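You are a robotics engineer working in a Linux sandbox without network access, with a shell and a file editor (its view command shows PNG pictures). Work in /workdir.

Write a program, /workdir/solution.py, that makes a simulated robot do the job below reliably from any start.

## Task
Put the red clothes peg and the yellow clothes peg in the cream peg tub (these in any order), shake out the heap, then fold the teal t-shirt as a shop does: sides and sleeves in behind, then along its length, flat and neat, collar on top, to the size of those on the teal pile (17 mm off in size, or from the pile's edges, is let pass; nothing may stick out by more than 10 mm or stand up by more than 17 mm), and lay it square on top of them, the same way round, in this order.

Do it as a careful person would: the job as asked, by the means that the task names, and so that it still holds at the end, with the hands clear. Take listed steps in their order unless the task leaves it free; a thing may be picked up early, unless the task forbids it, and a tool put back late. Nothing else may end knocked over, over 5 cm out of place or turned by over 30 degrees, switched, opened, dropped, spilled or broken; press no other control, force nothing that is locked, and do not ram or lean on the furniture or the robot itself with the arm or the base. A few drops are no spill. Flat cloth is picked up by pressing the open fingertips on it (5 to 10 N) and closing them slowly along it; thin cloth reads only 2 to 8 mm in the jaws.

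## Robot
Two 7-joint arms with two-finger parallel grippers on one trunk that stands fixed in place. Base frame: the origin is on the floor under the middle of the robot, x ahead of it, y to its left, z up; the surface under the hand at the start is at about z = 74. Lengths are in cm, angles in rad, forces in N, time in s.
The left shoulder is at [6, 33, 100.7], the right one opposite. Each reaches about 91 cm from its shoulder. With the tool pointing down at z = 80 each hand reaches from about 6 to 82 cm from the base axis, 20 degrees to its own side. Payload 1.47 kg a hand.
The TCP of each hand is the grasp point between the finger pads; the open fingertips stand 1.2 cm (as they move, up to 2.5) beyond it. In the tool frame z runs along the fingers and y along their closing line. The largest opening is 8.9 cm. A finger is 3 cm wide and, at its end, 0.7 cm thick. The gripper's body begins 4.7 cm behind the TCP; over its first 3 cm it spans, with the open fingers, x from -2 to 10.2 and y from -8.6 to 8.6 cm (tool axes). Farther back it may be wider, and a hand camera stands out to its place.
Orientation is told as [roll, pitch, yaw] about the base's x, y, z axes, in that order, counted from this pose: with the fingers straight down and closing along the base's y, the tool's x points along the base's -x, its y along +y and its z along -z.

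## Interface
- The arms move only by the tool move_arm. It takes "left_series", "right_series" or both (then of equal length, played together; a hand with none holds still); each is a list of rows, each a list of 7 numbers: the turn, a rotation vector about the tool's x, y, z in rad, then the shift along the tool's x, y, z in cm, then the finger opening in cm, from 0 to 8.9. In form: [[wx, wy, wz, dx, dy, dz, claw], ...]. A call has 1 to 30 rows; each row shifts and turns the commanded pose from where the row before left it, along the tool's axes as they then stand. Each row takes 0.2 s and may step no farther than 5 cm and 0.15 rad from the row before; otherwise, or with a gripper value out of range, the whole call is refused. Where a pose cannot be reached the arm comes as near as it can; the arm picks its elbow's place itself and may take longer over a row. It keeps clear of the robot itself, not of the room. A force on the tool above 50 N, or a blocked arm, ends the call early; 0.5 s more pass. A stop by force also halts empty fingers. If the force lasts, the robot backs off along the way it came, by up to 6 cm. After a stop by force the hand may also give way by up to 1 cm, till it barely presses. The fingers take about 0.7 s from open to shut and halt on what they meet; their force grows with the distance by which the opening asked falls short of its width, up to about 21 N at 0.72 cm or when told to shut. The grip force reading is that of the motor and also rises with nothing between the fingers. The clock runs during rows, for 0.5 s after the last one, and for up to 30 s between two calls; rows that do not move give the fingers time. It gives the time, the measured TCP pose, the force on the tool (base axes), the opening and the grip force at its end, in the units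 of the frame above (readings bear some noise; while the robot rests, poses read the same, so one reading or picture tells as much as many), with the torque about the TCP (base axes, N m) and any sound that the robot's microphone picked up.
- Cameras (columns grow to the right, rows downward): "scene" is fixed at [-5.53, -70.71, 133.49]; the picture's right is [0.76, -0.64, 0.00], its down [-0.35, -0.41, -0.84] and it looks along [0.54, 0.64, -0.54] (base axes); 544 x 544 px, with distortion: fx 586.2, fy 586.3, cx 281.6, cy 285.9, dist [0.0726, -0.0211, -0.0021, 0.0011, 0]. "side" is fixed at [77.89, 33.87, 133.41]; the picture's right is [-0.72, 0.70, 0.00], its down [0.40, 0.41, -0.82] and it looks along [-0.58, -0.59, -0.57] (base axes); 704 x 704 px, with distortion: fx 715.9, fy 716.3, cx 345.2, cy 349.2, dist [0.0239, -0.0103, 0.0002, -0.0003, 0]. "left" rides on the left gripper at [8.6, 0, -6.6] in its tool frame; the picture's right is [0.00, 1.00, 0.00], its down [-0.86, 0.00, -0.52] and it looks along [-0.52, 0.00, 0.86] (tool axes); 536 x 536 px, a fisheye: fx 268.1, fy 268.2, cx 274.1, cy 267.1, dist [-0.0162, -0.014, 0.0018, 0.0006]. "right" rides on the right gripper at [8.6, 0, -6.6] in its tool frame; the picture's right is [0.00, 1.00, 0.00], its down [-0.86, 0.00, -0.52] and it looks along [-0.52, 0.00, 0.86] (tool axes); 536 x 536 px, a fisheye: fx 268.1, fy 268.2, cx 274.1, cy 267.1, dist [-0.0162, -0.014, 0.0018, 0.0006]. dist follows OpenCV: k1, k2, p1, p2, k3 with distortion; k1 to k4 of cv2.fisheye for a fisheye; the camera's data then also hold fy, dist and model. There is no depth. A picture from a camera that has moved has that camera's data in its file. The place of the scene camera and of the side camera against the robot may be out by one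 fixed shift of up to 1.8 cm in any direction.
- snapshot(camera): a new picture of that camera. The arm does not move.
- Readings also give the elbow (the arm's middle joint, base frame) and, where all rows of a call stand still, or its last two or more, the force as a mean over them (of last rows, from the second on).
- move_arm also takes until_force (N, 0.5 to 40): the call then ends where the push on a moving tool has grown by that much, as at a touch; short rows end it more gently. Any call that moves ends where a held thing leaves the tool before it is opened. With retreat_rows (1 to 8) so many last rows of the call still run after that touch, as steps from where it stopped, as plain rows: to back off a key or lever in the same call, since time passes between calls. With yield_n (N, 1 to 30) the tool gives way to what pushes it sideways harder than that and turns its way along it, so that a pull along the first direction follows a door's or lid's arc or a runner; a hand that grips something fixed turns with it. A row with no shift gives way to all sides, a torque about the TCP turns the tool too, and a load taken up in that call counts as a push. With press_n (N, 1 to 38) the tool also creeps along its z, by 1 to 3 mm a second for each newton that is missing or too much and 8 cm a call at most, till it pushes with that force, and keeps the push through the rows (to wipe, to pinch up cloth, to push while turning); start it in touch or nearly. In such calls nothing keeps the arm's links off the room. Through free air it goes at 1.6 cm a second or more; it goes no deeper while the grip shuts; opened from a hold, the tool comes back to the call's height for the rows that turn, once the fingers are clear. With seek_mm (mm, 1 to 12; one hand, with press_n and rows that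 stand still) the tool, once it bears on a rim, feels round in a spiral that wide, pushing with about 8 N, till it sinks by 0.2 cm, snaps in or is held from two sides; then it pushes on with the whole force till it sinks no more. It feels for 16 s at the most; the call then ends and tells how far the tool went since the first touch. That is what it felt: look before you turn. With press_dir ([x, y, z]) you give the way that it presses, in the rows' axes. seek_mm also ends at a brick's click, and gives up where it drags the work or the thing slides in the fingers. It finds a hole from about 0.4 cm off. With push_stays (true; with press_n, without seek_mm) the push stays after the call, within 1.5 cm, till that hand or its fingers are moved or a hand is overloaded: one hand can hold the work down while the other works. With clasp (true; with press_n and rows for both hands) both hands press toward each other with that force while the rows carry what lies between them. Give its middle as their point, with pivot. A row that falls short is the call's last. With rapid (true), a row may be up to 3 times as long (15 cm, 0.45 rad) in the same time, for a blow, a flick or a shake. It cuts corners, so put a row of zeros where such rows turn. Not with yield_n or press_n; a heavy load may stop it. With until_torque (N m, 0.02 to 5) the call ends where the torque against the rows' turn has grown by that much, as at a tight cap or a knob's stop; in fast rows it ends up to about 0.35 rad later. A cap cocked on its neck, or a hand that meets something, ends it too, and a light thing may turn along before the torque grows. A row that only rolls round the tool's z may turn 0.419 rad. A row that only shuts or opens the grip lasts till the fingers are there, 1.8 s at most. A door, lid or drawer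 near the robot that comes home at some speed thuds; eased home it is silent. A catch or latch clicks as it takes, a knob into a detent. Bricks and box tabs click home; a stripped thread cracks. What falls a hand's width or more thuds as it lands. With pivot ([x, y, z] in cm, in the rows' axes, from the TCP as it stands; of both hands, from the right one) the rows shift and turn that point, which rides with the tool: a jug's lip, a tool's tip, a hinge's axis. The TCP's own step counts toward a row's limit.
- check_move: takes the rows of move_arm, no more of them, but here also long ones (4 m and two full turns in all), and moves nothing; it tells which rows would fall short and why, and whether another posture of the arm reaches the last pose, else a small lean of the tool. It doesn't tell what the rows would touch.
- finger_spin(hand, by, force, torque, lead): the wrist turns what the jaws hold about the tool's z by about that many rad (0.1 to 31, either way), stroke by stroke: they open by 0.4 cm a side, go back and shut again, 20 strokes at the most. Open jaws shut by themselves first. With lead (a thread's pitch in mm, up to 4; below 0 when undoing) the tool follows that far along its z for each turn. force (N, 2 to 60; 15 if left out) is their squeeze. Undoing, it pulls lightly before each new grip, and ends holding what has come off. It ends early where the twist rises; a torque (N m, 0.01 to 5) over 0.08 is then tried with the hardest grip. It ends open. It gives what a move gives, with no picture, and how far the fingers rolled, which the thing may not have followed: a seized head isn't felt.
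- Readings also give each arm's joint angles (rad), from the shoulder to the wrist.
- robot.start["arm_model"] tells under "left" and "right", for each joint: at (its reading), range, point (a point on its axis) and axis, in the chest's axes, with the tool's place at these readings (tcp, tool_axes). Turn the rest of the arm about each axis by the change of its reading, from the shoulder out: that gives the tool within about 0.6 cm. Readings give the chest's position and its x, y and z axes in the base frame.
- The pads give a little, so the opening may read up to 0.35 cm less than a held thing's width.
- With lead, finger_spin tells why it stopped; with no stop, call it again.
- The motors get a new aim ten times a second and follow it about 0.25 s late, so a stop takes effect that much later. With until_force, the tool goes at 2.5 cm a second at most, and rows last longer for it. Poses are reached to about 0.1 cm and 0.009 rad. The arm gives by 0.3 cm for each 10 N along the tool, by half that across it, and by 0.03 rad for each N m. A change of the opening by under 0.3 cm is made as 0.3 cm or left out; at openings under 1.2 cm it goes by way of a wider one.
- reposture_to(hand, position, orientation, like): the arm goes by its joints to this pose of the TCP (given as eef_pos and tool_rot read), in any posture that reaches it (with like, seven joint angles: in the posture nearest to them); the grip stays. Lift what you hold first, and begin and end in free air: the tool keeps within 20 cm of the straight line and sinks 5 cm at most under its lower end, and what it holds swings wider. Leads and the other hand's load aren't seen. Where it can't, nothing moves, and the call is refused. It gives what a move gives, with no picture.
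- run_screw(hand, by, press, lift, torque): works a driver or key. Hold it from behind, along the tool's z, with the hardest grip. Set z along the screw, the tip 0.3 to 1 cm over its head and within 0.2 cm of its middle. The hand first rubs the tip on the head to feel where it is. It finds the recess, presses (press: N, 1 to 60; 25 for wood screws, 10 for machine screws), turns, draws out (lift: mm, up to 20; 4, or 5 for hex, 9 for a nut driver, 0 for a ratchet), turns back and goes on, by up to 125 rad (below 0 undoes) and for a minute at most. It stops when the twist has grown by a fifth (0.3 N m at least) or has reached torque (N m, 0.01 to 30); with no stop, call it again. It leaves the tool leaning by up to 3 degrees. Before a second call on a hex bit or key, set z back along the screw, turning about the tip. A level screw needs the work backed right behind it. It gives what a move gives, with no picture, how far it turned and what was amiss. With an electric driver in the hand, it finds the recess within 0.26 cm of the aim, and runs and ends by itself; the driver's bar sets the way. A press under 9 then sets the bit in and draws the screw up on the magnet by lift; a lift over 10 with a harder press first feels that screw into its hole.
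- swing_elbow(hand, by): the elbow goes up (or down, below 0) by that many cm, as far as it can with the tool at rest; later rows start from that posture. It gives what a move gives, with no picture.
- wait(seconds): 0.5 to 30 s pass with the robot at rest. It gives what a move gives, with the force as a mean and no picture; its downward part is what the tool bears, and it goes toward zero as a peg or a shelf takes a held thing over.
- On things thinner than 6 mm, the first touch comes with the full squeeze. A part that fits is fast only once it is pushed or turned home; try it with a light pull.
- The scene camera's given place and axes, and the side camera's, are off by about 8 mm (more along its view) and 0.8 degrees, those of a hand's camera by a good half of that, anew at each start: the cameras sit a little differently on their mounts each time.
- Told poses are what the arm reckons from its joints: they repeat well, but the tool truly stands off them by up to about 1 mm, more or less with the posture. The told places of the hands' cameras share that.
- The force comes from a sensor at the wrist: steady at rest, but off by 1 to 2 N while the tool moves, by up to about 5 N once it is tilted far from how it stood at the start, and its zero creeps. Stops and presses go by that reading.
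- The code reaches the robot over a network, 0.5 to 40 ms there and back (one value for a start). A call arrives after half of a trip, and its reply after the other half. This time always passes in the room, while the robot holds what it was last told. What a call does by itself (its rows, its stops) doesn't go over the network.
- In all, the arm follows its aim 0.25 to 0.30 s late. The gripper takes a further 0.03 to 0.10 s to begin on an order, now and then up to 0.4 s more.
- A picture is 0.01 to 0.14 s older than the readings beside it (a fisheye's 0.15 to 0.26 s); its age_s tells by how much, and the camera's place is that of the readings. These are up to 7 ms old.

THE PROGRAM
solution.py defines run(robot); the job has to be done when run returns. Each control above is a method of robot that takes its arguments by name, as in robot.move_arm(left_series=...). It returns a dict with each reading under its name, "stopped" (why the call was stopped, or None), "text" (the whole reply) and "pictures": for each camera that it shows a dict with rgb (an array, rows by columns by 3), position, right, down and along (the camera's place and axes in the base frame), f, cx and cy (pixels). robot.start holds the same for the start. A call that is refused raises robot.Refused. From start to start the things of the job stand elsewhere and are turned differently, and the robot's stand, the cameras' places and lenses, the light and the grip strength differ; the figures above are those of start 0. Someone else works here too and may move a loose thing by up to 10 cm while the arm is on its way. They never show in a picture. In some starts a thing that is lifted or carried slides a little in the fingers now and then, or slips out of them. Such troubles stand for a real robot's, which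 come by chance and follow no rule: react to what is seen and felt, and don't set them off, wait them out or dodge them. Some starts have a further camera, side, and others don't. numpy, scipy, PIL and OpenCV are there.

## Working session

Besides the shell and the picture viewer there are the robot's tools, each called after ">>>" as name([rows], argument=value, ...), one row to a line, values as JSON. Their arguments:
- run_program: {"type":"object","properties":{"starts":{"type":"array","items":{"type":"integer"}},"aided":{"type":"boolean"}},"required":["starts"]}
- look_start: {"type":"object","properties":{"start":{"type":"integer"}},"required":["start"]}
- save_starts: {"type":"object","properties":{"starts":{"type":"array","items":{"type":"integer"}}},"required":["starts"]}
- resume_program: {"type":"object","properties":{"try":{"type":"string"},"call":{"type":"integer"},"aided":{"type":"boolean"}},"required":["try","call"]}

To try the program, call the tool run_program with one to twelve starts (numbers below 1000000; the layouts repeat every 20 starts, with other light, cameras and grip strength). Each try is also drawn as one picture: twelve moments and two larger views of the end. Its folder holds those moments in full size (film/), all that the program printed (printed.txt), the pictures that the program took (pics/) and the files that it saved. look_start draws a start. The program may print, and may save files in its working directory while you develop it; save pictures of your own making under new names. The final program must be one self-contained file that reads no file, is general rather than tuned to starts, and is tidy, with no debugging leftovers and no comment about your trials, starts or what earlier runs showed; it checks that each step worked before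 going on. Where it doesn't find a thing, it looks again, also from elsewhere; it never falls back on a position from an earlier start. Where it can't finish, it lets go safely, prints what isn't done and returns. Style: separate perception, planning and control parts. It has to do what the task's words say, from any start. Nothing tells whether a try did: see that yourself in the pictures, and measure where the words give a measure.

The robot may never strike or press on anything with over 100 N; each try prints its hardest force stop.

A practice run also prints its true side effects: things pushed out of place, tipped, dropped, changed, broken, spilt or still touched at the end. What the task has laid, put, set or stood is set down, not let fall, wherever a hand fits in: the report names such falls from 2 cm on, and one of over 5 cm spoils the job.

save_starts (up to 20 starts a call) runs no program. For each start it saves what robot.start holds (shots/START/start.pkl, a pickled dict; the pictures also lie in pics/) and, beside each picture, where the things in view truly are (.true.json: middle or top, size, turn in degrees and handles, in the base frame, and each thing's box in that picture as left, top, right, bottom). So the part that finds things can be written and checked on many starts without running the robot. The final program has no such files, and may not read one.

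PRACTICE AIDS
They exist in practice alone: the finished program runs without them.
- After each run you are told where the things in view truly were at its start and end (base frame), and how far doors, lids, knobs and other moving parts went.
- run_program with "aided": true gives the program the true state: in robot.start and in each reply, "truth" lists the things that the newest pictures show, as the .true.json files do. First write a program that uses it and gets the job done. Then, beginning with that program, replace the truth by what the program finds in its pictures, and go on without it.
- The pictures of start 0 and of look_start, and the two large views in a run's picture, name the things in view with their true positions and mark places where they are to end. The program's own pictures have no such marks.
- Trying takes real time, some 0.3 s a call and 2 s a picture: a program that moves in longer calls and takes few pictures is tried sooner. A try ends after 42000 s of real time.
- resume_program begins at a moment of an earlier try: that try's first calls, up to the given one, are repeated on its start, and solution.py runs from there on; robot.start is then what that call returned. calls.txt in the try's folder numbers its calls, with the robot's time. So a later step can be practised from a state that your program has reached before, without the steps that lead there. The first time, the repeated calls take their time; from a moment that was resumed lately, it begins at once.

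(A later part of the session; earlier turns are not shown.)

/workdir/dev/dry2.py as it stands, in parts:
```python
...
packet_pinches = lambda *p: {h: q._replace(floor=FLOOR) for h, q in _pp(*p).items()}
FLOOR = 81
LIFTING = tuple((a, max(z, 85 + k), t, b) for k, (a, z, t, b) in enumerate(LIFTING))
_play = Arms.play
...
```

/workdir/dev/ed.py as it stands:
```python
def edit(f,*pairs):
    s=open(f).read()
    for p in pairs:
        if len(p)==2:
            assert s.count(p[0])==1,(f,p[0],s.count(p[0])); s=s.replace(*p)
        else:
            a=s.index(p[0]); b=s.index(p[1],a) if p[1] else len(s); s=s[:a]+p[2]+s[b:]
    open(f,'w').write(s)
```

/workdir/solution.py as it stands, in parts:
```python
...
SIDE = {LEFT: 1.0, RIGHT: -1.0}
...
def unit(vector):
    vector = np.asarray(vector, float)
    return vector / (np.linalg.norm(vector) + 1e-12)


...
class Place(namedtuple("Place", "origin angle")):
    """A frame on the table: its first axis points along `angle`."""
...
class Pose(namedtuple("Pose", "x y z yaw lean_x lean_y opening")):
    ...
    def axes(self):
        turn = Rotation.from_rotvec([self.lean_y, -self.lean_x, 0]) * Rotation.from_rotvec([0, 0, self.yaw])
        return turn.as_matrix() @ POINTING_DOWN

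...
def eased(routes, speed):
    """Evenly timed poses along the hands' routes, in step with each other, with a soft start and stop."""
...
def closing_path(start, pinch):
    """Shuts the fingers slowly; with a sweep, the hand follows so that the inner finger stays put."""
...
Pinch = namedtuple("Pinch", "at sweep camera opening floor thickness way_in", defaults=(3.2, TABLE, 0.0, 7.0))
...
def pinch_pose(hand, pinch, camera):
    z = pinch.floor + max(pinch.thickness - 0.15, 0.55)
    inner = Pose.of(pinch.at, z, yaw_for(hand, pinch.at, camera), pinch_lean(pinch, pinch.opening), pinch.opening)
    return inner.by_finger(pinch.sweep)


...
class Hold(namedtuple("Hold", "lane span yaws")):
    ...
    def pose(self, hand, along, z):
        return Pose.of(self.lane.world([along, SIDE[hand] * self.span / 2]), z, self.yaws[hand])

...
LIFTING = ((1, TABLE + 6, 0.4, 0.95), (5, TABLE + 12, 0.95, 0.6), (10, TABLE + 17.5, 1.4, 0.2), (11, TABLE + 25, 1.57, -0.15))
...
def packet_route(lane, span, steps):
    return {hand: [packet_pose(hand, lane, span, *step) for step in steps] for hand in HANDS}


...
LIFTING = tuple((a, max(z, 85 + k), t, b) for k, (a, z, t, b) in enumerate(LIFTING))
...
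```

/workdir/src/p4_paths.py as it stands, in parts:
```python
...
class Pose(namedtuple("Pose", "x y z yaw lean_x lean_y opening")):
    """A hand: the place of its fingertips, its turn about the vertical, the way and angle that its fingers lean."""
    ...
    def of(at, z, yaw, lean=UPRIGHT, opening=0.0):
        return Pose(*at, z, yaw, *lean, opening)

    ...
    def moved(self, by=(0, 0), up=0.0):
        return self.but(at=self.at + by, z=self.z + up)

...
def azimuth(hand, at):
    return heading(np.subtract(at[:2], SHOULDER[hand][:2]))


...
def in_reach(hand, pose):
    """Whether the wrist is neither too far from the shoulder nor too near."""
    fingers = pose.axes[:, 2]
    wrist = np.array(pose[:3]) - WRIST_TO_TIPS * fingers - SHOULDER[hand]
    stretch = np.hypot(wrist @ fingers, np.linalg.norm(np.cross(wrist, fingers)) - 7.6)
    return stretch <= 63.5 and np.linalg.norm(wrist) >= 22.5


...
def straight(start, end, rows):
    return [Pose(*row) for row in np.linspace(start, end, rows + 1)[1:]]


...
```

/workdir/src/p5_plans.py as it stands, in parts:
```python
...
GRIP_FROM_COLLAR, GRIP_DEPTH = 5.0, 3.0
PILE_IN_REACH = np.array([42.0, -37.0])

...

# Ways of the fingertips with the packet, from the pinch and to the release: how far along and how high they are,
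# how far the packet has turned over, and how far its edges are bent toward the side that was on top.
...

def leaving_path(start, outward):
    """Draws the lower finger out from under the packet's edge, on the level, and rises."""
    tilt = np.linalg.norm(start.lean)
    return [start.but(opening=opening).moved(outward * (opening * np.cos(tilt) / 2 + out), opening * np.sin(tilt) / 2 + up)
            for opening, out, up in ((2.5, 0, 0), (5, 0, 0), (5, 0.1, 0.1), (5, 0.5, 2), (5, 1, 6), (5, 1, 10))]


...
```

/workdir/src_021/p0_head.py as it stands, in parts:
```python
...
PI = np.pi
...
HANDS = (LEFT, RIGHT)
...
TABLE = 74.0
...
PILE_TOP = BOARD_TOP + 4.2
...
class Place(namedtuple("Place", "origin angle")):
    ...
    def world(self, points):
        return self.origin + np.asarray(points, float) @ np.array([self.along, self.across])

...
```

```bash
cd /workdir && for s in 112 113 107; do tail -32 runs/022_start$s/log.txt | grep -v "^    \|^  File" | tail -9 | cut -c1-420; done
```

```text
#22 t=34.5 rt=9 n=18 carry_packet/carry_packet L[29.5, 7.1, 83.8] F[-0.3, -0.7, -0.1] g4.8 j[1.0,-0.3,-0.3,2.8,0.2,0.5,-2.5] R[29.4, -11.2, 83.8] F[-0.3, 0.0, 0.4] g4.76 j[1.1,-0.4,-0.4,2.9,-0.0,0.5,-2.5]  
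#23 t=36.7 rt=7 n=8 carry_packet/carry_packet L[29.5, 5.7, 84.0] F[-0.9, -1.6, 0.2] g0.0 j[1.6,-0.4,-0.8,2.9,0.6,0.2,-3.0] R[29.6, -9.7, 83.9] F[-0.1, -0.1, 0.1] g0.0 j[1.4,-0.6,-0.9,3.0,0.1,0.2,-2.8]  
#24 t=42.9 rt=21 n=28 carry_packet/carry_packet L[40.2, 6.7, 99.0] F[0.5, -4.0, 1.8] g0.0 j[1.7,-1.2,-1.4,2.7,1.2,0.4,-2.5] R[40.1, -10.8, 99.0] F[-0.6, 0.1, 0.3] g0.0 j[1.5,-1.0,-1.4,2.7,1.1,0.6,-2.4]  
#25 t=46.4 rt=12 n=15 carry_packet/carry_packet L[32.2, -20.1, 99.9] F[0.9, -3.0, 2.7] g0.0 j[2.6,0.9,-1.5,2.4,3.1,0.8,-2.1] R[31.8, -38.2, 99.9] F[-0.5, 0.0, -0.1] g0.0 j[0.2,-1.0,-1.3,2.8,0.5,1.3,-2.0]  left hand out of reach, approached as far as the arm can: row 10 (row 10: the arm would meet the robot's body; short by 1.0 cm and 0.017 rad)
   !! Mishap ('the grip was lost or the way was blocked',) ['stack', 'carry_packet', 'carry_packet']
Traceback (most recent call last):
<run_path>.Mishap: the grip was lost or the way was blocked

END 184
#21 t=34.9 rt=13 n=18 carry_packet/carry_packet L[30.4, 5.4, 83.9] F[0.1, 0.0, 0.0] g4.85 j[0.8,-0.2,-0.1,2.7,0.3,0.5,-2.7] R[28.7, -12.6, 83.9] F[0.6, -0.2, -0.5] g4.79 j[1.4,-0.6,-0.8,2.9,-0.5,0.6,-2.1]  
#22 t=37.2 rt=6 n=8 carry_packet/carry_packet L[30.4, 3.9, 83.9] F[0.0, 0.0, 0.0] g0.0 j[1.8,-0.4,-1.1,2.8,0.5,0.2,-3.0] R[28.9, -11.2, 84.0] F[0.9, -0.4, -1.1] g0.0 j[1.4,-0.7,-1.1,3.0,-0.5,0.2,-2.3]  
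#23 t=43.3 rt=15 n=28 carry_packet/carry_packet L[41.1, 4.0, 99.0] F[0.3, -0.1, -0.1] g0.0 j[1.8,-1.0,-1.5,2.6,1.2,0.5,-2.5] R[39.3, -13.5, 99.0] F[2.7, -1.1, -1.1] g0.0 j[1.3,-1.5,-1.5,2.9,0.5,0.2,-2.0]  
#24 t=46.4 rt=12 n=15 carry_packet/carry_packet L[31.2, -26.0, 100.1] F[0.3, 0.1, 0.0] g0.0 j[2.5,0.8,-1.4,2.2,3.0,0.7,-2.2] R[29.1, -43.6, 99.9] F[2.2, -0.5, -1.4] g0.0 j[0.1,-1.2,-1.5,2.7,0.3,1.2,-1.7]  left hand out of reach, approached as far as the arm can: row 11 (row 11: the arm would meet the robot's body; short by 0.8 cm and 0.017 rad)
   !! Mishap ('the grip was lost or the way was blocked',) ['stack', 'carry_packet', 'carry_packet']
Traceback (most recent call last):
<run_path>.Mishap: the grip was lost or the way was blocked

END 166
#21 t=32.5 rt=12 n=18 carry_packet/carry_packet L[29.4, 7.1, 83.9] F[-0.4, 0.0, 0.2] g4.84 j[1.0,-0.3,-0.2,2.8,0.2,0.5,-2.5] R[29.4, -11.1, 83.9] F[0.1, -0.4, 0.2] g4.84 j[1.4,-0.5,-0.8,2.8,-0.3,0.5,-2.3]  
#22 t=34.6 rt=8 n=8 carry_packet/carry_packet L[29.4, 5.6, 84.0] F[-0.7, -0.4, -0.1] g0.0 j[1.5,-0.4,-0.8,2.9,0.6,0.2,-3.0] R[29.5, -9.7, 84.0] F[-0.1, 0.0, 0.0] g0.0 j[1.5,-0.6,-1.1,3.0,-0.2,0.2,-2.6]  
#23 t=40.8 rt=23 n=28 carry_packet/carry_packet L[40.1, 6.8, 99.0] F[-1.4, -2.7, -2.1] g0.0 j[1.6,-1.1,-1.4,2.7,1.3,0.4,-2.5] R[40.1, -10.8, 98.9] F[0.1, 0.1, 0.4] g0.0 j[1.5,-1.3,-1.4,2.8,0.9,0.4,-2.2]  
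#24 t=44.0 rt=11 n=15 carry_packet/carry_packet L[32.5, -17.0, 99.9] F[-1.4, -2.5, -2.3] g0.0 j[2.0,-0.1,-0.9,2.5,3.1,0.8,-3.1] R[32.4, -35.4, 100.0] F[-0.1, 0.3, 0.2] g0.0 j[0.3,-1.1,-1.4,2.8,0.4,1.2,-1.9]  left hand out of reach, approached as far as the arm can: row 9 (row 9: joint 5, 7 at its end (1 is at the shoulder); short by 1.3 cm and 0.035 rad)
   !! Mishap ('the grip was lost or the way was blocked',) ['stack', 'carry_packet', 'carry_packet']
Traceback (most recent call last):
<run_path>.Mishap: the grip was lost or the way was blocked

END 165
```

```bash
cd /workdir && cat > dev/kin.py <<'E'
import pickle,numpy as np
exec(open('/workdir/solution.py').read().split('# ======================= dev')[0])
np.set_printoptions(precision=2,suppress=True,linewidth=200)
M=pickle.load(open('/workdir/shots/0/start.pkl','rb'))['arm_model']
def fk(h,q):
    m=M[h]; P=np.array(m['point'],float); A=np.array(m['axis'],float); t=np.array(m['tcp'],float); X=np.array(m['tool_axes'],float).T
    for i in range(7):
        R=Rotation.from_rotvec(unit(A[i])*(q[i]-m['at'][i])).as_matrix()
        P[i+1:]=(P[i+1:]-P[i])@R.T+P[i]; A[i+1:]=A[i+1:]@R.T; t=R@(t-P[i])+P[i]; X=R@X
    o=np.array([0,0,100.7]); return t+o,X,P+o,A
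def ik(h,q,pose,W=np.ones(7),rest=None,k=0.):
    q=np.array(q,float); rg=np.array(M[h]['range'])
    for it in range(30):
        t,X,P,A=fk(h,q); e=np.r_[(pose.tcp-t)/100,Rotation.from_matrix(pose.axes@X.T).as_rotvec()]
        if np.abs(e).max()<3e-4: break
        J=np.vstack([np.cross(A,(t-P)/100).T,A.T])*W
        Jp=J.T@np.linalg.inv(J@J.T+1e-4*np.eye(6)); d=Jp@e
        if rest is not None and it<1: d+=k*(np.eye(7)-Jp@J)@((rest-q)/W)
        q=np.clip(q+W*d*min(1,.3/np.abs(d).max()),rg[:,0],rg[:,1])
    return q,np.abs(e).max()
def follow(h,q,path,**k):
    out=[]
    for p in path: q,e=ik(h,q,p,**k); out.append(np.r_[q,e])
    return np.array(out)
if __name__=='__main__':
    for h,q in (('left',[2.6,0.9,-1.5,2.4,3.1,0.8,-2.1]),('left',[1.7,-1.2,-1.4,2.7,1.2,0.4,-2.5]),('left',[1.6,-0.4,-0.8,2.9,0.6,0.2,-3.0]),('right',[1.5,-1.0,-1.4,2.7,1.1,0.6,-2.4])):
        t,X,P,A=fk(h,q); print(h,t,'f',X[:,2],'elbow',P[3],'W',P[4],'j7',P[6])
    h='left'
    p=Pinch(np.array([29.5,-2+SIDE[h]*6.3]),np.array([0,-SIDE[h]]),np.array([-1.,0]),4.8,81,1.1)
    s=pinch_pose(h,p,p.camera); c=closing_path(s,p)
    L=tuple((a, max(z, 85 + k), t, b) for k, (a, z, t, b) in enumerate(LIFTING))
    o=follow(h,[1.0,-0.3,-0.3,2.8,0.2,0.5,-2.5],[s]+c); print(o)
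    o=follow(h,[1.6,-0.4,-0.8,2.9,0.6,0.2,-3.0],eased({h:[c[-1]]+packet_route(Place(np.array([29.5,-2]),0),13,L)[h]},11)[h]); print(o[::3],o[-1])
E
python dev/kin.py
```

```text
left [ 32.98 -18.88  97.66] f [ 0.48 -0.87 -0.1 ] elbow [-11.16  16.56 118.62] W [ 16.03  -0.67 104.59] j7 [25.8  -5.81 99.11]
left [ 38.74   4.92 100.83] f [ 0.07 -1.    0.05] elbow [ 14.61  59.09 112.15] W [ 32.28  29.47 105.55] j7 [ 37.65  19.84 100.05]
left [27.1   4.27 83.76] f [-0.04 -0.51 -0.86] elbow [ 10.    40.93 129.11] W [ 20.63  18.3  104.46] j7 [27.69 11.87 96.66]
right [40.35 -9.96 99.31] f [ 0.1   0.99 -0.03] elbow [  9.45 -57.48 117.29] W [ 32.51 -33.79 105.45] j7 [ 38.78 -24.85  99.73]
[[ 1.03 -0.27 -0.26  2.77  0.16  0.49 -2.51  0.  ]
 [ 1.03 -0.27 -0.26  2.77  0.16  0.49 -2.51  0.  ]
 [ 1.03 -0.27 -0.26  2.77  0.16  0.49 -2.51  0.  ]
 [ 1.06 -0.27 -0.3   2.79  0.24  0.44 -2.58  0.  ]
 [ 1.15 -0.29 -0.38  2.83  0.4   0.37 -2.74  0.  ]
 [ 1.54 -0.4  -0.83  2.9   0.64  0.2  -3.05  0.  ]
 [ 1.54 -0.4  -0.81  2.89  0.64  0.2  -3.04  0.  ]
 [ 1.54 -0.4  -0.81  2.89  0.64  0.2  -3.04  0.  ]]
[[ 1.55 -0.41 -0.85  2.88  0.6   0.22 -3.01  0.  ]
 [ 1.53 -0.4  -0.9   2.82  0.59  0.36 -3.01  0.  ]
 [ 1.59 -0.33 -1.08  2.66  0.65  0.69 -3.02  0.  ]
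 [ 2.04 -0.36 -1.7   2.51  0.78  0.93 -3.05  0.  ]
 [ 2.2  -0.61 -2.    2.39  0.8   1.04 -2.9   0.  ]
 [ 2.11 -0.65 -1.98  2.42  1.01  1.06 -2.78  0.  ]
 [ 1.94 -0.56 -1.84  2.51  1.25  1.07 -2.71  0.  ]
 [ 1.66 -0.45 -1.54  2.62  1.48  1.08 -2.67  0.  ]
 [ 1.51 -0.47 -1.37  2.67  1.57  1.03 -2.65  0.  ]
 [ 1.47 -0.5  -1.32  2.69  1.6   1.   -2.64  0.  ]] [ 1.47 -0.5  -1.32  2.69  1.6   1.   -2.64  0.  ]
```

```bash
cd /workdir && python - <<'E'
exec(open('dev/ed.py').read())
edit('src/p5_plans.py',
("# Ways of the fingertips with the packet, from","def leaving_path(",'''# Ways of the hands with the packet, from the pinch and to the release: how far along and how high the fingertips are,
# how far the fingers lean inward, how far they have rolled the packet over, and how much slack they leave between them.
LIFTING = ((1, TABLE + 6, 0.6, 0.15, 0.1), (5, TABLE + 12, 0.85, 0.6, 0.8), (10, TABLE + 17.5, 1.15, 1.2, 1.4), (11, TABLE + 25, 1.15, 1.6, 1.5))
STACKING = ((-17.8, PILE_TOP + 21, 1.15, 1.65, 1.5), (-17.8, PILE_TOP + 16, 1.15, 1.8, 1.5), (-10, PILE_TOP + 11, 1.05, 2.3, 1.4),
            (-2.8, PILE_TOP + 4.6, 0.8, 2.85, 0.9), (0, PILE_TOP + 1.6, 0.6, PI, 0.5))


def packet_route(lane, span, steps):
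    return {hand: [Pose.of(lane.world([along, side * (span - slack) / 2]), z, lane.angle + PI - side * (PI - roll), -side * lean * lane.across)
                   for along, z, lean, roll, slack in steps] for hand, side in SIDE.items()}


'''),
("PILE_IN_REACH = np.array([42.0, -37.0])","PILE_IN_REACH = np.array([43.0, -37.0])"))
edit('dev/dry2.py',("FLOOR = 81\nLIFTING = tuple((a, max(z, 85 + k), t, b) for k, (a, z, t, b) in enumerate(LIFTING))","FLOOR = 81\nLIFTING = tuple((a, max(z, 85 + k), *r) for k, (a, z, *r) in enumerate(LIFTING))"))
E
./mk.sh dev/dry2.py; cat > dev/kin2.py <<'E'
exec(open('/workdir/dev/kin.py').read().split("if __name__")[0])
for h,q0 in (('left',[1.0,-0.3,-0.3,2.8,0.2,0.5,-2.5]),('right',[1.1,-0.4,-0.4,2.9,-0.0,0.5,-2.5])):
    p=Pinch(np.array([29.5,-3+SIDE[h]*6.3]),np.array([0,-SIDE[h]]),np.array([-1.,0]),4.8,74,1.1)
    s=pinch_pose(h,p,p.camera); c=closing_path(s,p)
    o=follow(h,q0,[s]+c); print(h,o[[0,-1]]); cur=c[-1]
    for lane,steps in ((Place(np.array([29.5,-3]),0),LIFTING),(Place(np.array([49,-40]),0),STACKING[:1]),(Place(np.array([49,-40]),0),STACKING[1:])):
        r=packet_route(lane,13,steps)[h]; print([in_reach(h,x) for x in r]); path=eased({h:[cur]+r},11)[h]; cur=path[-1]
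        o=follow(h,o[-1,:7],path); print(o[::-4][::-1], fk(h,o[-1,:7])[2][3])
E
python dev/kin2.py
```

```text
1482 solution.py
left [[ 1.2   0.03 -0.32  2.75  0.59  0.25 -2.83  0.  ]
 [ 1.05  0.06 -0.22  2.7   1.68  0.37 -3.05  0.73]]
[np.True_, np.True_, np.True_, np.True_]
[[ 1.09  0.02 -0.26  2.71  1.62  0.37 -3.05  0.66]
 [ 1.86 -0.48 -1.19  2.83  0.83  0.12 -3.05  0.  ]
 [ 1.72 -0.63 -1.26  2.71  1.    0.35 -2.79  0.  ]
 [ 1.58 -0.6  -1.2   2.6   1.06  0.59 -2.27  0.  ]
 [ 1.46 -0.58 -1.06  2.56  1.03  0.65 -1.97  0.  ]] [  9.04  47.28 126.64]
[np.True_]
[[ 1.49 -0.57 -1.06  2.56  1.05  0.63 -1.97  0.  ]
 [ 1.73 -0.49 -1.06  2.5   1.29  0.5  -2.04  0.  ]
 [ 2.22  0.04 -1.31  2.24  1.82  0.64 -2.09  0.  ]
 [ 2.09  0.5  -1.15  1.96  2.04  0.78 -1.85  0.  ]
 [ 2.05  0.59 -1.1   1.86  2.06  0.77 -1.78  0.  ]] [  1.7   14.64 123.74]
[np.True_, np.True_, np.True_, np.True_]
[[ 2.05  0.59 -1.1   1.86  2.07  0.77 -1.78  0.  ]
 [ 1.96  0.67 -1.01  1.86  2.17  0.81 -1.69  0.  ]
 [ 1.62  0.89 -0.88  1.58  1.93  0.87 -0.83  0.  ]
 [ 1.43  1.13 -0.9   1.22  1.62  0.95  0.01  0.  ]
 [ 1.38  1.21 -0.93  1.08  1.53  1.01  0.26  0.  ]] [ 15.58   5.85 108.26]
right [[ 1.37 -0.12 -0.68  2.9   0.38  0.22 -2.82  0.  ]
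 [ 2.   -0.53 -1.59  2.99  0.24 -0.07 -3.04  0.  ]]
[np.True_, np.True_, np.True_, np.True_]
[[ 1.9  -0.53 -1.5   2.99  0.25 -0.02 -3.01  0.  ]
 [ 1.49 -0.62 -1.16  2.96  0.29  0.22 -2.81  0.  ]
 [ 1.47 -0.79 -1.29  2.8   0.53  0.42 -2.54  0.  ]
 [ 1.41 -0.77 -1.23  2.65  0.72  0.63 -2.1   0.  ]
 [ 1.32 -0.73 -1.11  2.61  0.75  0.72 -1.85  0.  ]] [  6.11 -51.41 124.1 ]
[np.True_]
[[ 1.28 -0.74 -1.1   2.62  0.73  0.74 -1.85  0.  ]
 [ 1.02 -0.81 -1.1   2.64  0.56  0.95 -1.81  0.  ]
 [ 0.74 -0.87 -1.25  2.48  0.3   1.36 -1.83  0.  ]
 [ 0.75 -0.88 -1.45  2.21  0.16  1.65 -1.88  0.  ]
 [ 0.79 -0.89 -1.52  2.11  0.13  1.73 -1.89  0.  ]] [ -6.26 -52.71 119.35]
[np.True_, np.True_, np.True_, np.True_]
[[ 0.79 -0.89 -1.52  2.12  0.12  1.72 -1.89  0.  ]
 [ 0.87 -0.84 -1.66  2.16  0.09  1.63 -1.81  0.  ]
 [ 1.34 -0.7  -1.96  2.04  0.15  1.37 -1.23  0.  ]
 [ 1.66 -0.61 -2.16  2.02  0.1   1.12 -0.7   0.  ]
 [ 1.75 -0.58 -2.22  2.03  0.08  1.04 -0.54  0.  ]] [ 13.42 -50.76 123.41]
```

```bash
cd /workdir && cat runs/021_start1*/log.txt | grep reposture | cut -c1-190 | awk 'NR%3==0' | head -20; cat > dev/kin3.py <<'E'
exec(open('/workdir/dev/kin.py').read().split("if __name__")[0])
def swing(h,q,pose,z):
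    for i in range(200):
        t,X,P,A=fk(h,q)
        if P[3][2]<z: break
        J=np.vstack([np.cross(A,(t-P)/100).T,A.T]); n=np.linalg.svd(J)[2][-1]
        if SIDE[h]*(fk(h,q+.01*n)[2][3][1]-P[3][1])<0 if P[3][2]>124 else fk(h,q+.01*n)[2][3][2]>P[3][2]: n=-n
        q,_=ik(h,q+.04*n,pose)
    return q
import sys
for ez in map(float,sys.argv[1:]):
  for h,q0 in (('left',[1.0,-0.3,-0.3,2.8,0.2,0.5,-2.5]),('right',[1.1,-0.4,-0.4,2.9,-0.0,0.5,-2.5])):
    p=Pinch(np.array([29.5,-3+SIDE[h]*6.3]),np.array([0,-SIDE[h]]),np.array([-1.,0]),4.8,74,1.1)
    s=pinch_pose(h,p,p.camera); c=closing_path(s,p); up=s.moved(-2*p.sweep,8)
    q=swing(h,ik(h,q0,up)[0],up,ez); print(ez,h,q,fk(h,q)[2][3])
    o=follow(h,q,straight(up,s,5)+c); print(o[[4,-1]]); cur=c[-1]
    for lane,steps in ((Place(np.array([29.5,-3]),0),LIFTING),(Place(np.array([49,-40]),0),STACKING[:1]),(Place(np.array([49,-40]),0),STACKING[1:])):
        r=packet_route(lane,13,steps)[h]; path=eased({h:[cur]+r},11)[h]; cur=path[-1]
        o=follow(h,o[-1,:7],path); print(o[[len(o)//2,-1]], fk(h,o[-1,:7])[2][3],'min j6',o[:,5].min().round(2))
E
python dev/kin3.py 122 114
```

```text
#66 t=89.2 rt=4 reposture right [0.833, -0.168, -0.353, 1.772, -0.059, 1.525, 0.489] -> [0.476, -0.155, -0.037, 1.773, -0.007, 1.524, 0.443] [6.71, -32.9, 130.49] [-0.01  0.03 -0.02]
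#111 t=150.7 rt=5 reposture right [1.045, -0.176, -0.546, 1.765, -0.089, 1.531, 0.506] -> [0.421, -0.145, 0.01, 1.763, 0.003, 1.527, 0.428] [6.91, -32.5, 130.51] [ 0.04  0.06 -0.05]
#88 t=123.7 rt=7 reposture right [-0.604, -0.257, 0.887, 1.761, 0.195, 1.545, 0.26] -> [0.415, -0.148, 0.012, 1.768, 0.005, 1.522, 0.431] [6.79, -32.58, 130.49] [ 0.03  0.   -0.01]
#48 t=54.9 rt=5 reposture right [-0.215, -0.161, 0.621, 1.742, 0.091, 1.529, 0.396] -> [0.452, -0.129, 0.023, 1.744, 0.002, 1.524, 0.473] [7.29, -32.32, 130.4] [-0.02 -0.01 -0.03]
#89 t=121.4 rt=5 reposture right [-0.422, -0.255, 0.667, 1.806, 0.152, 1.539, 0.229] -> [0.36, -0.192, 0.0, 1.812, 0.002, 1.525, 0.365] [5.59, -33.22, 130.5] [-0.01 -0.05 -0.04]
#48 t=54.9 rt=5 reposture right [-0.36, -0.164, 0.749, 1.73, 0.113, 1.532, 0.38] -> [0.457, -0.117, 0.016, 1.733, 0.002, 1.525, 0.476] [7.61, -32.09, 130.39] [-0.02 -0.03  0.04]
#89 t=119.5 rt=5 reposture right [-0.18, -0.183, 0.539, 1.768, 0.091, 1.531, 0.349] -> [0.401, -0.154, 0.026, 1.77, 0.0, 1.525, 0.428] [6.6, -32.6, 130.51] [0. 0. 0.]
#48 t=57.2 rt=7 reposture right [-0.119, -0.143, 0.534, 1.735, 0.072, 1.531, 0.412] -> [0.449, -0.122, 0.019, 1.737, 0.002, 1.527, 0.471] [7.4, -32.19, 130.42] [-0.01 -0.03  0.  ]
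#99 t=137.5 rt=3 reposture left [0.012, -0.087, 0.483, 1.689, 0.04, 1.531, 0.49] -> [0.49, -0.08, 0.035, 1.693, 0.0, 1.527, 0.522] [8.51, 31.49, 130.29] [-0.01 -0.01  0.03]
#65 t=85.9 rt=4 reposture left [0.105, -0.065, 0.41, 1.672, 0.03, 1.534, 0.515] -> [0.417, -0.059, 0.11, 1.674, 0.009, 1.531, 0.529] [8.9, 31.11, 130.3] [ 0.03  0.03 -0.05]
#112 t=149.7 rt=5 reposture left [-0.122, -0.082, 0.628, 1.676, 0.049, 1.531, 0.51] -> [0.328, -0.066, 0.206, 1.676, 0.014, 1.531, 0.538] [8.67, 31.0, 130.29] [-0.03 -0.01  0.03]
#65 t=87.3 rt=4 reposture left [0.136, -0.098, 0.351, 1.705, 0.037, 1.527, 0.485] -> [0.386, -0.093, 0.119, 1.705, 0.014, 1.525, 0.503] [8.01, 31.5, 130.43] [-0.02 -0.01  0.01]
#112 t=150.2 rt=5 reposture left [-0.099, -0.105, 0.578, 1.7, 0.056, 1.527, 0.471] -> [0.494, -0.086, 0.026, 1.7, 0.0, 1.525, 0.52] [8.3, 31.6, 130.31] [ 0.03  0.01 -0.04]
#89 t=122.5 rt=5 reposture left [0.024, -0.106, 0.456, 1.71, 0.042, 1.525, 0.471] -> [0.401, -0.094, 0.105, 1.709, 0.007, 1.524, 0.503] [8.0, 31.5, 130.4] [0.03 0.02 0.  ]
#112 t=158.7 rt=5 reposture left [0.18, -0.089, 0.318, 1.696, 0.023, 1.527, 0.489] -> [0.398, -0.084, 0.113, 1.696, 0.005, 1.529, 0.504] [8.3, 31.41, 130.29] [-0.01  0.    0.01]
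#89 t=124.1 rt=4 reposture left [0.007, -0.052, 0.538, 1.656, 0.021, 1.529, 0.545] -> [0.339, -0.045, 0.218, 1.655, 0.005, 1.531, 0.557] [9.21, 30.71, 130.21] [0.05 0.03 0.03]
#112 t=153.4 rt=5 reposture left [0.075, -0.052, 0.469, 1.656, 0.024, 1.529, 0.546] -> [0.382, -0.045, 0.173, 1.653, 0.009, 1.531, 0.559] [9.18, 30.71, 130.18] [0.08 0.02 0.04]
#48 t=57.8 rt=8 reposture right [-0.325, -0.169, 0.71, 1.738, 0.112, 1.529, 0.379] -> [0.469, -0.124, -0.002, 1.742, 0.0, 1.518, 0.473] [7.4, -32.3, 130.42] [ 0.08 -0.04 -0.01]
#91 t=127.6 rt=5 reposture right [0.909, -0.166, -0.422, 1.766, -0.073, 1.529, 0.489] -> [0.459, -0.154, -0.021, 1.77, -0.009, 1.522, 0.433] [6.69, -32.79, 130.5] [-0.03  0.02  0.04]
#124 t=171.5 rt=6 reposture right [1.031, -0.18, -0.529, 1.766, -0.094, 1.529, 0.515] -> [0.415, -0.152, 0.016, 1.766, 0.002, 1.524, 0.431] [6.59, -32.59, 130.5] [0.02 0.   0.01]
122.0 left [ 1.91 -0.83 -1.26  2.72 -0.93  0.82 -1.74] [ 17.5   50.71 121.68]
[[ 2.31 -0.63 -1.75  2.68 -1.13  0.49 -1.59  0.  ]
 [ 2.37 -0.66 -2.08  2.68 -1.61  0.03 -1.37  0.  ]]
[[ 1.81 -1.18 -1.65  2.74 -0.78  0.26 -1.5   0.  ]
 [ 1.76 -1.25 -1.4   2.63 -0.36  0.38 -0.97  0.  ]] [ 16.22  59.08 110.78] min j6 0.02
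[[ 2.62 -0.83 -1.61  2.41 -0.21 -0.18 -0.71  0.  ]
 [ 3.05 -0.76 -1.86  2.05  0.3  -0.26 -0.97  0.2 ]] [ 27.64  29.84 120.9 ] min j6 -0.26
[[ 3.05 -0.89 -2.18  1.86  0.07 -0.06 -0.01  0.31]
 [ 3.05 -1.61 -1.57  1.26 -1.52  0.96  1.41  0.26]] [35.62 30.32 99.55] min j6 -0.37
122.0 right [ 1.54 -0.85 -1.1   2.84 -0.82  0.82 -1.97] [ 10.14 -53.58 121.81]
[[ 1.96 -0.48 -1.58  2.84 -0.94  0.36 -1.89  0.  ]
 [ 2.03 -0.59 -1.97  2.89 -1.1  -0.   -2.04  0.  ]]
[[ 1.53 -1.2  -1.57  2.8  -0.53  0.43 -1.79  0.  ]
 [ 1.53 -1.23 -1.33  2.65 -0.12  0.55 -1.21  0.  ]] [  9.86 -60.37 111.77] min j6 0.02
[[ 0.92 -1.42 -1.32  2.49 -0.15  1.32 -1.36  0.  ]
 [ 0.86 -1.43 -1.37  2.11 -0.18  1.74 -1.46  0.  ]] [ -8.91 -58.23 105.97] min j6 0.56
[[ 1.19 -1.12 -1.71  2.04 -0.24  1.39 -0.88  0.  ]
 [ 1.52 -0.86 -1.93  2.02 -0.29  1.07 -0.26  0.  ]] [  9.77 -56.61 118.44] min j6 1.07
114.0 left [ 2.03 -1.17 -1.33  2.68 -1.18  1.11 -1.57] [ 22.37  54.41 113.34]
[[ 2.24 -1.12 -1.66  2.65 -1.45  0.94 -1.44  0.  ]
 [ 2.06 -1.28 -1.85  2.71 -1.74  0.65 -1.5   0.  ]]
[[ 1.79 -1.5  -1.68  2.68 -1.22  0.52 -1.2   0.  ]
 [ 1.81 -1.5  -1.45  2.59 -0.83  0.52 -0.64  0.  ]] [ 17.91  60.15 103.42] min j6 0.48
[[ 2.64 -0.83 -1.74  2.33 -0.87 -0.18 -0.12  0.  ]
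 [ 3.05 -0.75 -1.89  2.06  0.19 -0.26 -0.86  0.2 ]] [ 27.51  29.88 121.04] min j6 -0.26
[[ 3.05 -0.89 -2.18  1.86  0.06 -0.06 -0.01  0.31]
 [ 3.05 -1.61 -1.57  1.26 -1.52  0.96  1.41  0.26]] [35.62 30.32 99.55] min j6 -0.37
114.0 right [ 1.72 -1.18 -1.25  2.8  -1.1   1.11 -1.77] [ 14.83 -58.4  113.48]
[[ 1.95 -1.06 -1.63  2.78 -1.41  0.87 -1.61  0.  ]
 [ 1.77 -1.22 -1.86  2.83 -1.62  0.61 -1.77  0.  ]]
[[ 1.54 -1.46 -1.64  2.75 -0.94  0.6  -1.5   0.  ]
 [ 1.58 -1.45 -1.4   2.63 -0.52  0.62 -0.92  0.  ]] [ 11.41 -61.93 105.16] min j6 0.58
[[ 0.99 -1.68 -1.31  2.48 -0.36  1.38 -1.15  0.  ]
 [ 0.92 -1.66 -1.29  2.1  -0.32  1.8  -1.28  0.  ]] [ -7.73 -59.39  99.47] min j6 0.63
[[ 1.18 -1.37 -1.6   2.02 -0.45  1.47 -0.69  0.  ]
 [ 1.44 -1.09 -1.79  2.   -0.55  1.16 -0.08  0.  ]] [  7.76 -59.92 113.29] min j6 1.16
```

```bash
cd /workdir && cat > dev/kin2.py <<'E'
exec(open('/workdir/dev/kin.py').read().split("if __name__")[0])
def run(h,x0,far,lean,rel,verbose=False):
    at=np.array([x0,-3+SIDE[h]*6.3]); az=azimuth(h,at)
    look=Pose.of((45,-3+SIDE[h]*13),109.5,PI); q=ik(h,[.45,-.1,0,1.72,0,1.52,.47],look)[0]
    p=Pinch(at,np.array([0,-SIDE[h]]),np.array([1. if far else -1.,0]),4.8,74,1.1)
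    s=pinch_pose(h,p,p.camera); c=closing_path(s,p)
    o=follow(h,q,eased({h:[look,s.moved(-2*p.sweep,8),s]},34)[h]+c); print(h,x0,lean,'pinch',o[-8],o[-1]); cur=c[-1]
    L=[(-a if far else a,z,min(l,lean),PI-r if far else r,k) for a,z,l,r,k in LIFTING]; S=[(a,z,min(l,lean),r,k) for a,z,l,r,k in STACKING]
    for lane,steps in ((Place(np.array([x0,-3]),0),L),(Place(rel,0),S[:1]),(Place(rel,0),S[1:])):
        r=packet_route(lane,13,steps)[h]; path=eased({h:[cur]+r},11)[h]; cur=path[-1]
        o=follow(h,o[-1,:7],path); print('   ',o[-1], fk(h,o[-1,:7])[2][3],'min j6',o[:,5].min().round(2),'err',o[:,7].max().round(3),all(in_reach(h,x) for x in r))
for h in HANDS:
  for x0,far in ((39.5,0),(63,1)):
    for lean in (1.15,.9):
        run(h,x0,far,lean,np.array([49,-40.]))
E
python dev/kin2.py
```

```text
left 39.5 1.15 pinch [ 0.75  0.21 -0.09  2.48  0.51  0.37 -2.95  0.  ] [-0.59  0.54  1.12  2.59  0.31  0.06 -3.04  0.  ]
    [-1.17  0.53  1.54  2.23  0.91  0.73 -1.93  0.  ] [ 16.65  44.79 125.87] min j6 0.07 err 0.0 True
    [ 0.18  0.97  1.49  1.75  1.37 -0.38 -2.19  0.  ] [ 29.02  23.42 116.96] min j6 -0.38 err 0.0 True
    [ 0.77  1.57  1.91  0.31  1.61 -1.18 -2.13  0.08] [ 23.59   9.06 102.61] min j6 -1.18 err 0.078 True
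left 39.5 0.9 pinch [ 0.75  0.21 -0.09  2.48  0.51  0.37 -2.95  0.  ] [-0.59  0.54  1.12  2.59  0.31  0.06 -3.04  0.  ]
    [-1.19  0.23  1.56  2.15  0.86  0.85 -1.76  0.  ] [ 13.41  37.38 129.2 ] min j6 0.07 err 0.0 True
    [ 0.53  0.44  0.75  1.84  0.48  0.15 -0.83  0.  ] [ 17.88  21.92 125.64] min j6 0.15 err 0.0 True
    [0.9  0.99 0.05 1.14 0.57 0.6  0.51 0.  ] [ 22.84  11.44 112.44] min j6 0.05 err 0.0 True
left 63 1.15 pinch [0.38 0.73 0.02 1.6  0.26 0.74 0.2  0.  ] [ 0.1   0.75  0.28  1.68  0.57  0.64 -0.15  0.  ]
    [-0.72  0.19  0.96  2.13  1.22  1.05 -2.15  0.  ] [ 15.32  35.43 128.87] min j6 0.64 err 0.0 True
    [ 0.34  0.6   1.09  1.73  1.77 -0.02 -2.26  0.  ] [ 22.1   22.47 123.42] min j6 -0.02 err 0.0 True
    [ 0.97  0.99 -0.07  1.13  0.71  0.63  0.45  0.  ] [ 21.79  10.62 112.35] min j6 -0.08 err 0.0 True
left 63 0.9 pinch [0.38 0.73 0.02 1.6  0.26 0.74 0.2  0.  ] [ 0.1   0.75  0.28  1.68  0.57  0.64 -0.15  0.  ]
    [-0.55  0.09  0.84  2.08  1.01  0.99 -1.9   0.  ] [ 13.35  32.89 129.54] min j6 0.64 err 0.0 True
    [ 0.56  0.42  0.72  1.84  0.54  0.16 -0.87  0.  ] [ 17.43  21.73 125.77] min j6 0.16 err 0.0 True
    [0.91 0.99 0.03 1.14 0.6  0.6  0.5  0.  ] [ 22.63  11.28 112.43] min j6 0.06 err 0.0 True
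right 39.5 1.15 pinch [ 0.62  0.13 -0.08  2.59  0.53  0.36 -3.05  0.04] [-0.91  0.55  1.22  2.68  0.13  0.12 -3.04  0.  ]
    [-1.37  0.6   1.59  2.25  0.76  0.82 -1.9   0.  ] [ 14.46 -47.94 125.02] min j6 0.13 err 0.0 True
    [-2.36  0.79  1.6   2.11  0.18  1.74 -1.97  0.  ] [ -5.05 -51.38 121.35] min j6 0.83 err 0.0 True
    [-1.36  0.56  0.89  2.03  0.11  1.04 -0.56  0.  ] [ 13.8  -50.15 123.75] min j6 1.04 err 0.0 True
right 39.5 0.9 pinch [ 0.62  0.13 -0.08  2.59  0.53  0.36 -3.05  0.04] [-0.91  0.55  1.22  2.68  0.13  0.12 -3.04  0.  ]
    [-1.45  0.35  1.7   2.19  0.7   0.89 -1.74  0.  ] [ 12.31 -41.61 128.49] min j6 0.13 err 0.0 True
    [-2.49  0.81  1.83  2.17  0.04  1.66 -1.87  0.  ] [ -7.02 -49.29 121.95] min j6 0.89 err 0.0 True
    [-1.38  0.58  0.91  2.03  0.09  1.04 -0.54  0.  ] [ 13.54 -50.57 123.52] min j6 1.04 err 0.0 True
right 63 1.15 pinch [ 0.34  0.68 -0.04  1.7   0.33  0.73  0.06  0.  ] [ 0.06  0.7   0.2   1.74  0.66  0.7  -0.29  0.  ]
    [-0.54  0.12  0.6   2.15  1.21  1.23 -2.2   0.  ] [ 14.22 -34.49 129.28] min j6 0.7 err 0.0 True
    [-1.08  0.09  0.06  2.06  0.56  2.01 -2.55  0.  ] [ 10.06 -39.87 129.38] min j6 1.24 err 0.0 True
    [-0.61  0.38  0.06  2.01  0.53  1.15 -0.87  0.  ] [ 19.11 -41.83 125.93] min j6 1.15 err 0.0 True
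right 63 0.9 pinch [ 0.34  0.68 -0.04  1.7   0.33  0.73  0.06  0.  ] [ 0.06  0.7   0.2   1.74  0.66  0.7  -0.29  0.  ]
    [-0.42  0.04  0.55  2.1   1.01  1.13 -1.99  0.  ] [ 12.16 -32.74 129.83] min j6 0.7 err 0.0 True
    [-0.91 -0.09 -0.05  2.13  0.49  1.87 -2.49  0.  ] [  7.4  -35.21 130.36] min j6 1.14 err 0.0 True
    [-0.57  0.38  0.01  2.    0.55  1.16 -0.88  0.  ] [ 19.37 -41.44 125.93] min j6 1.16 err 0.0 True
```

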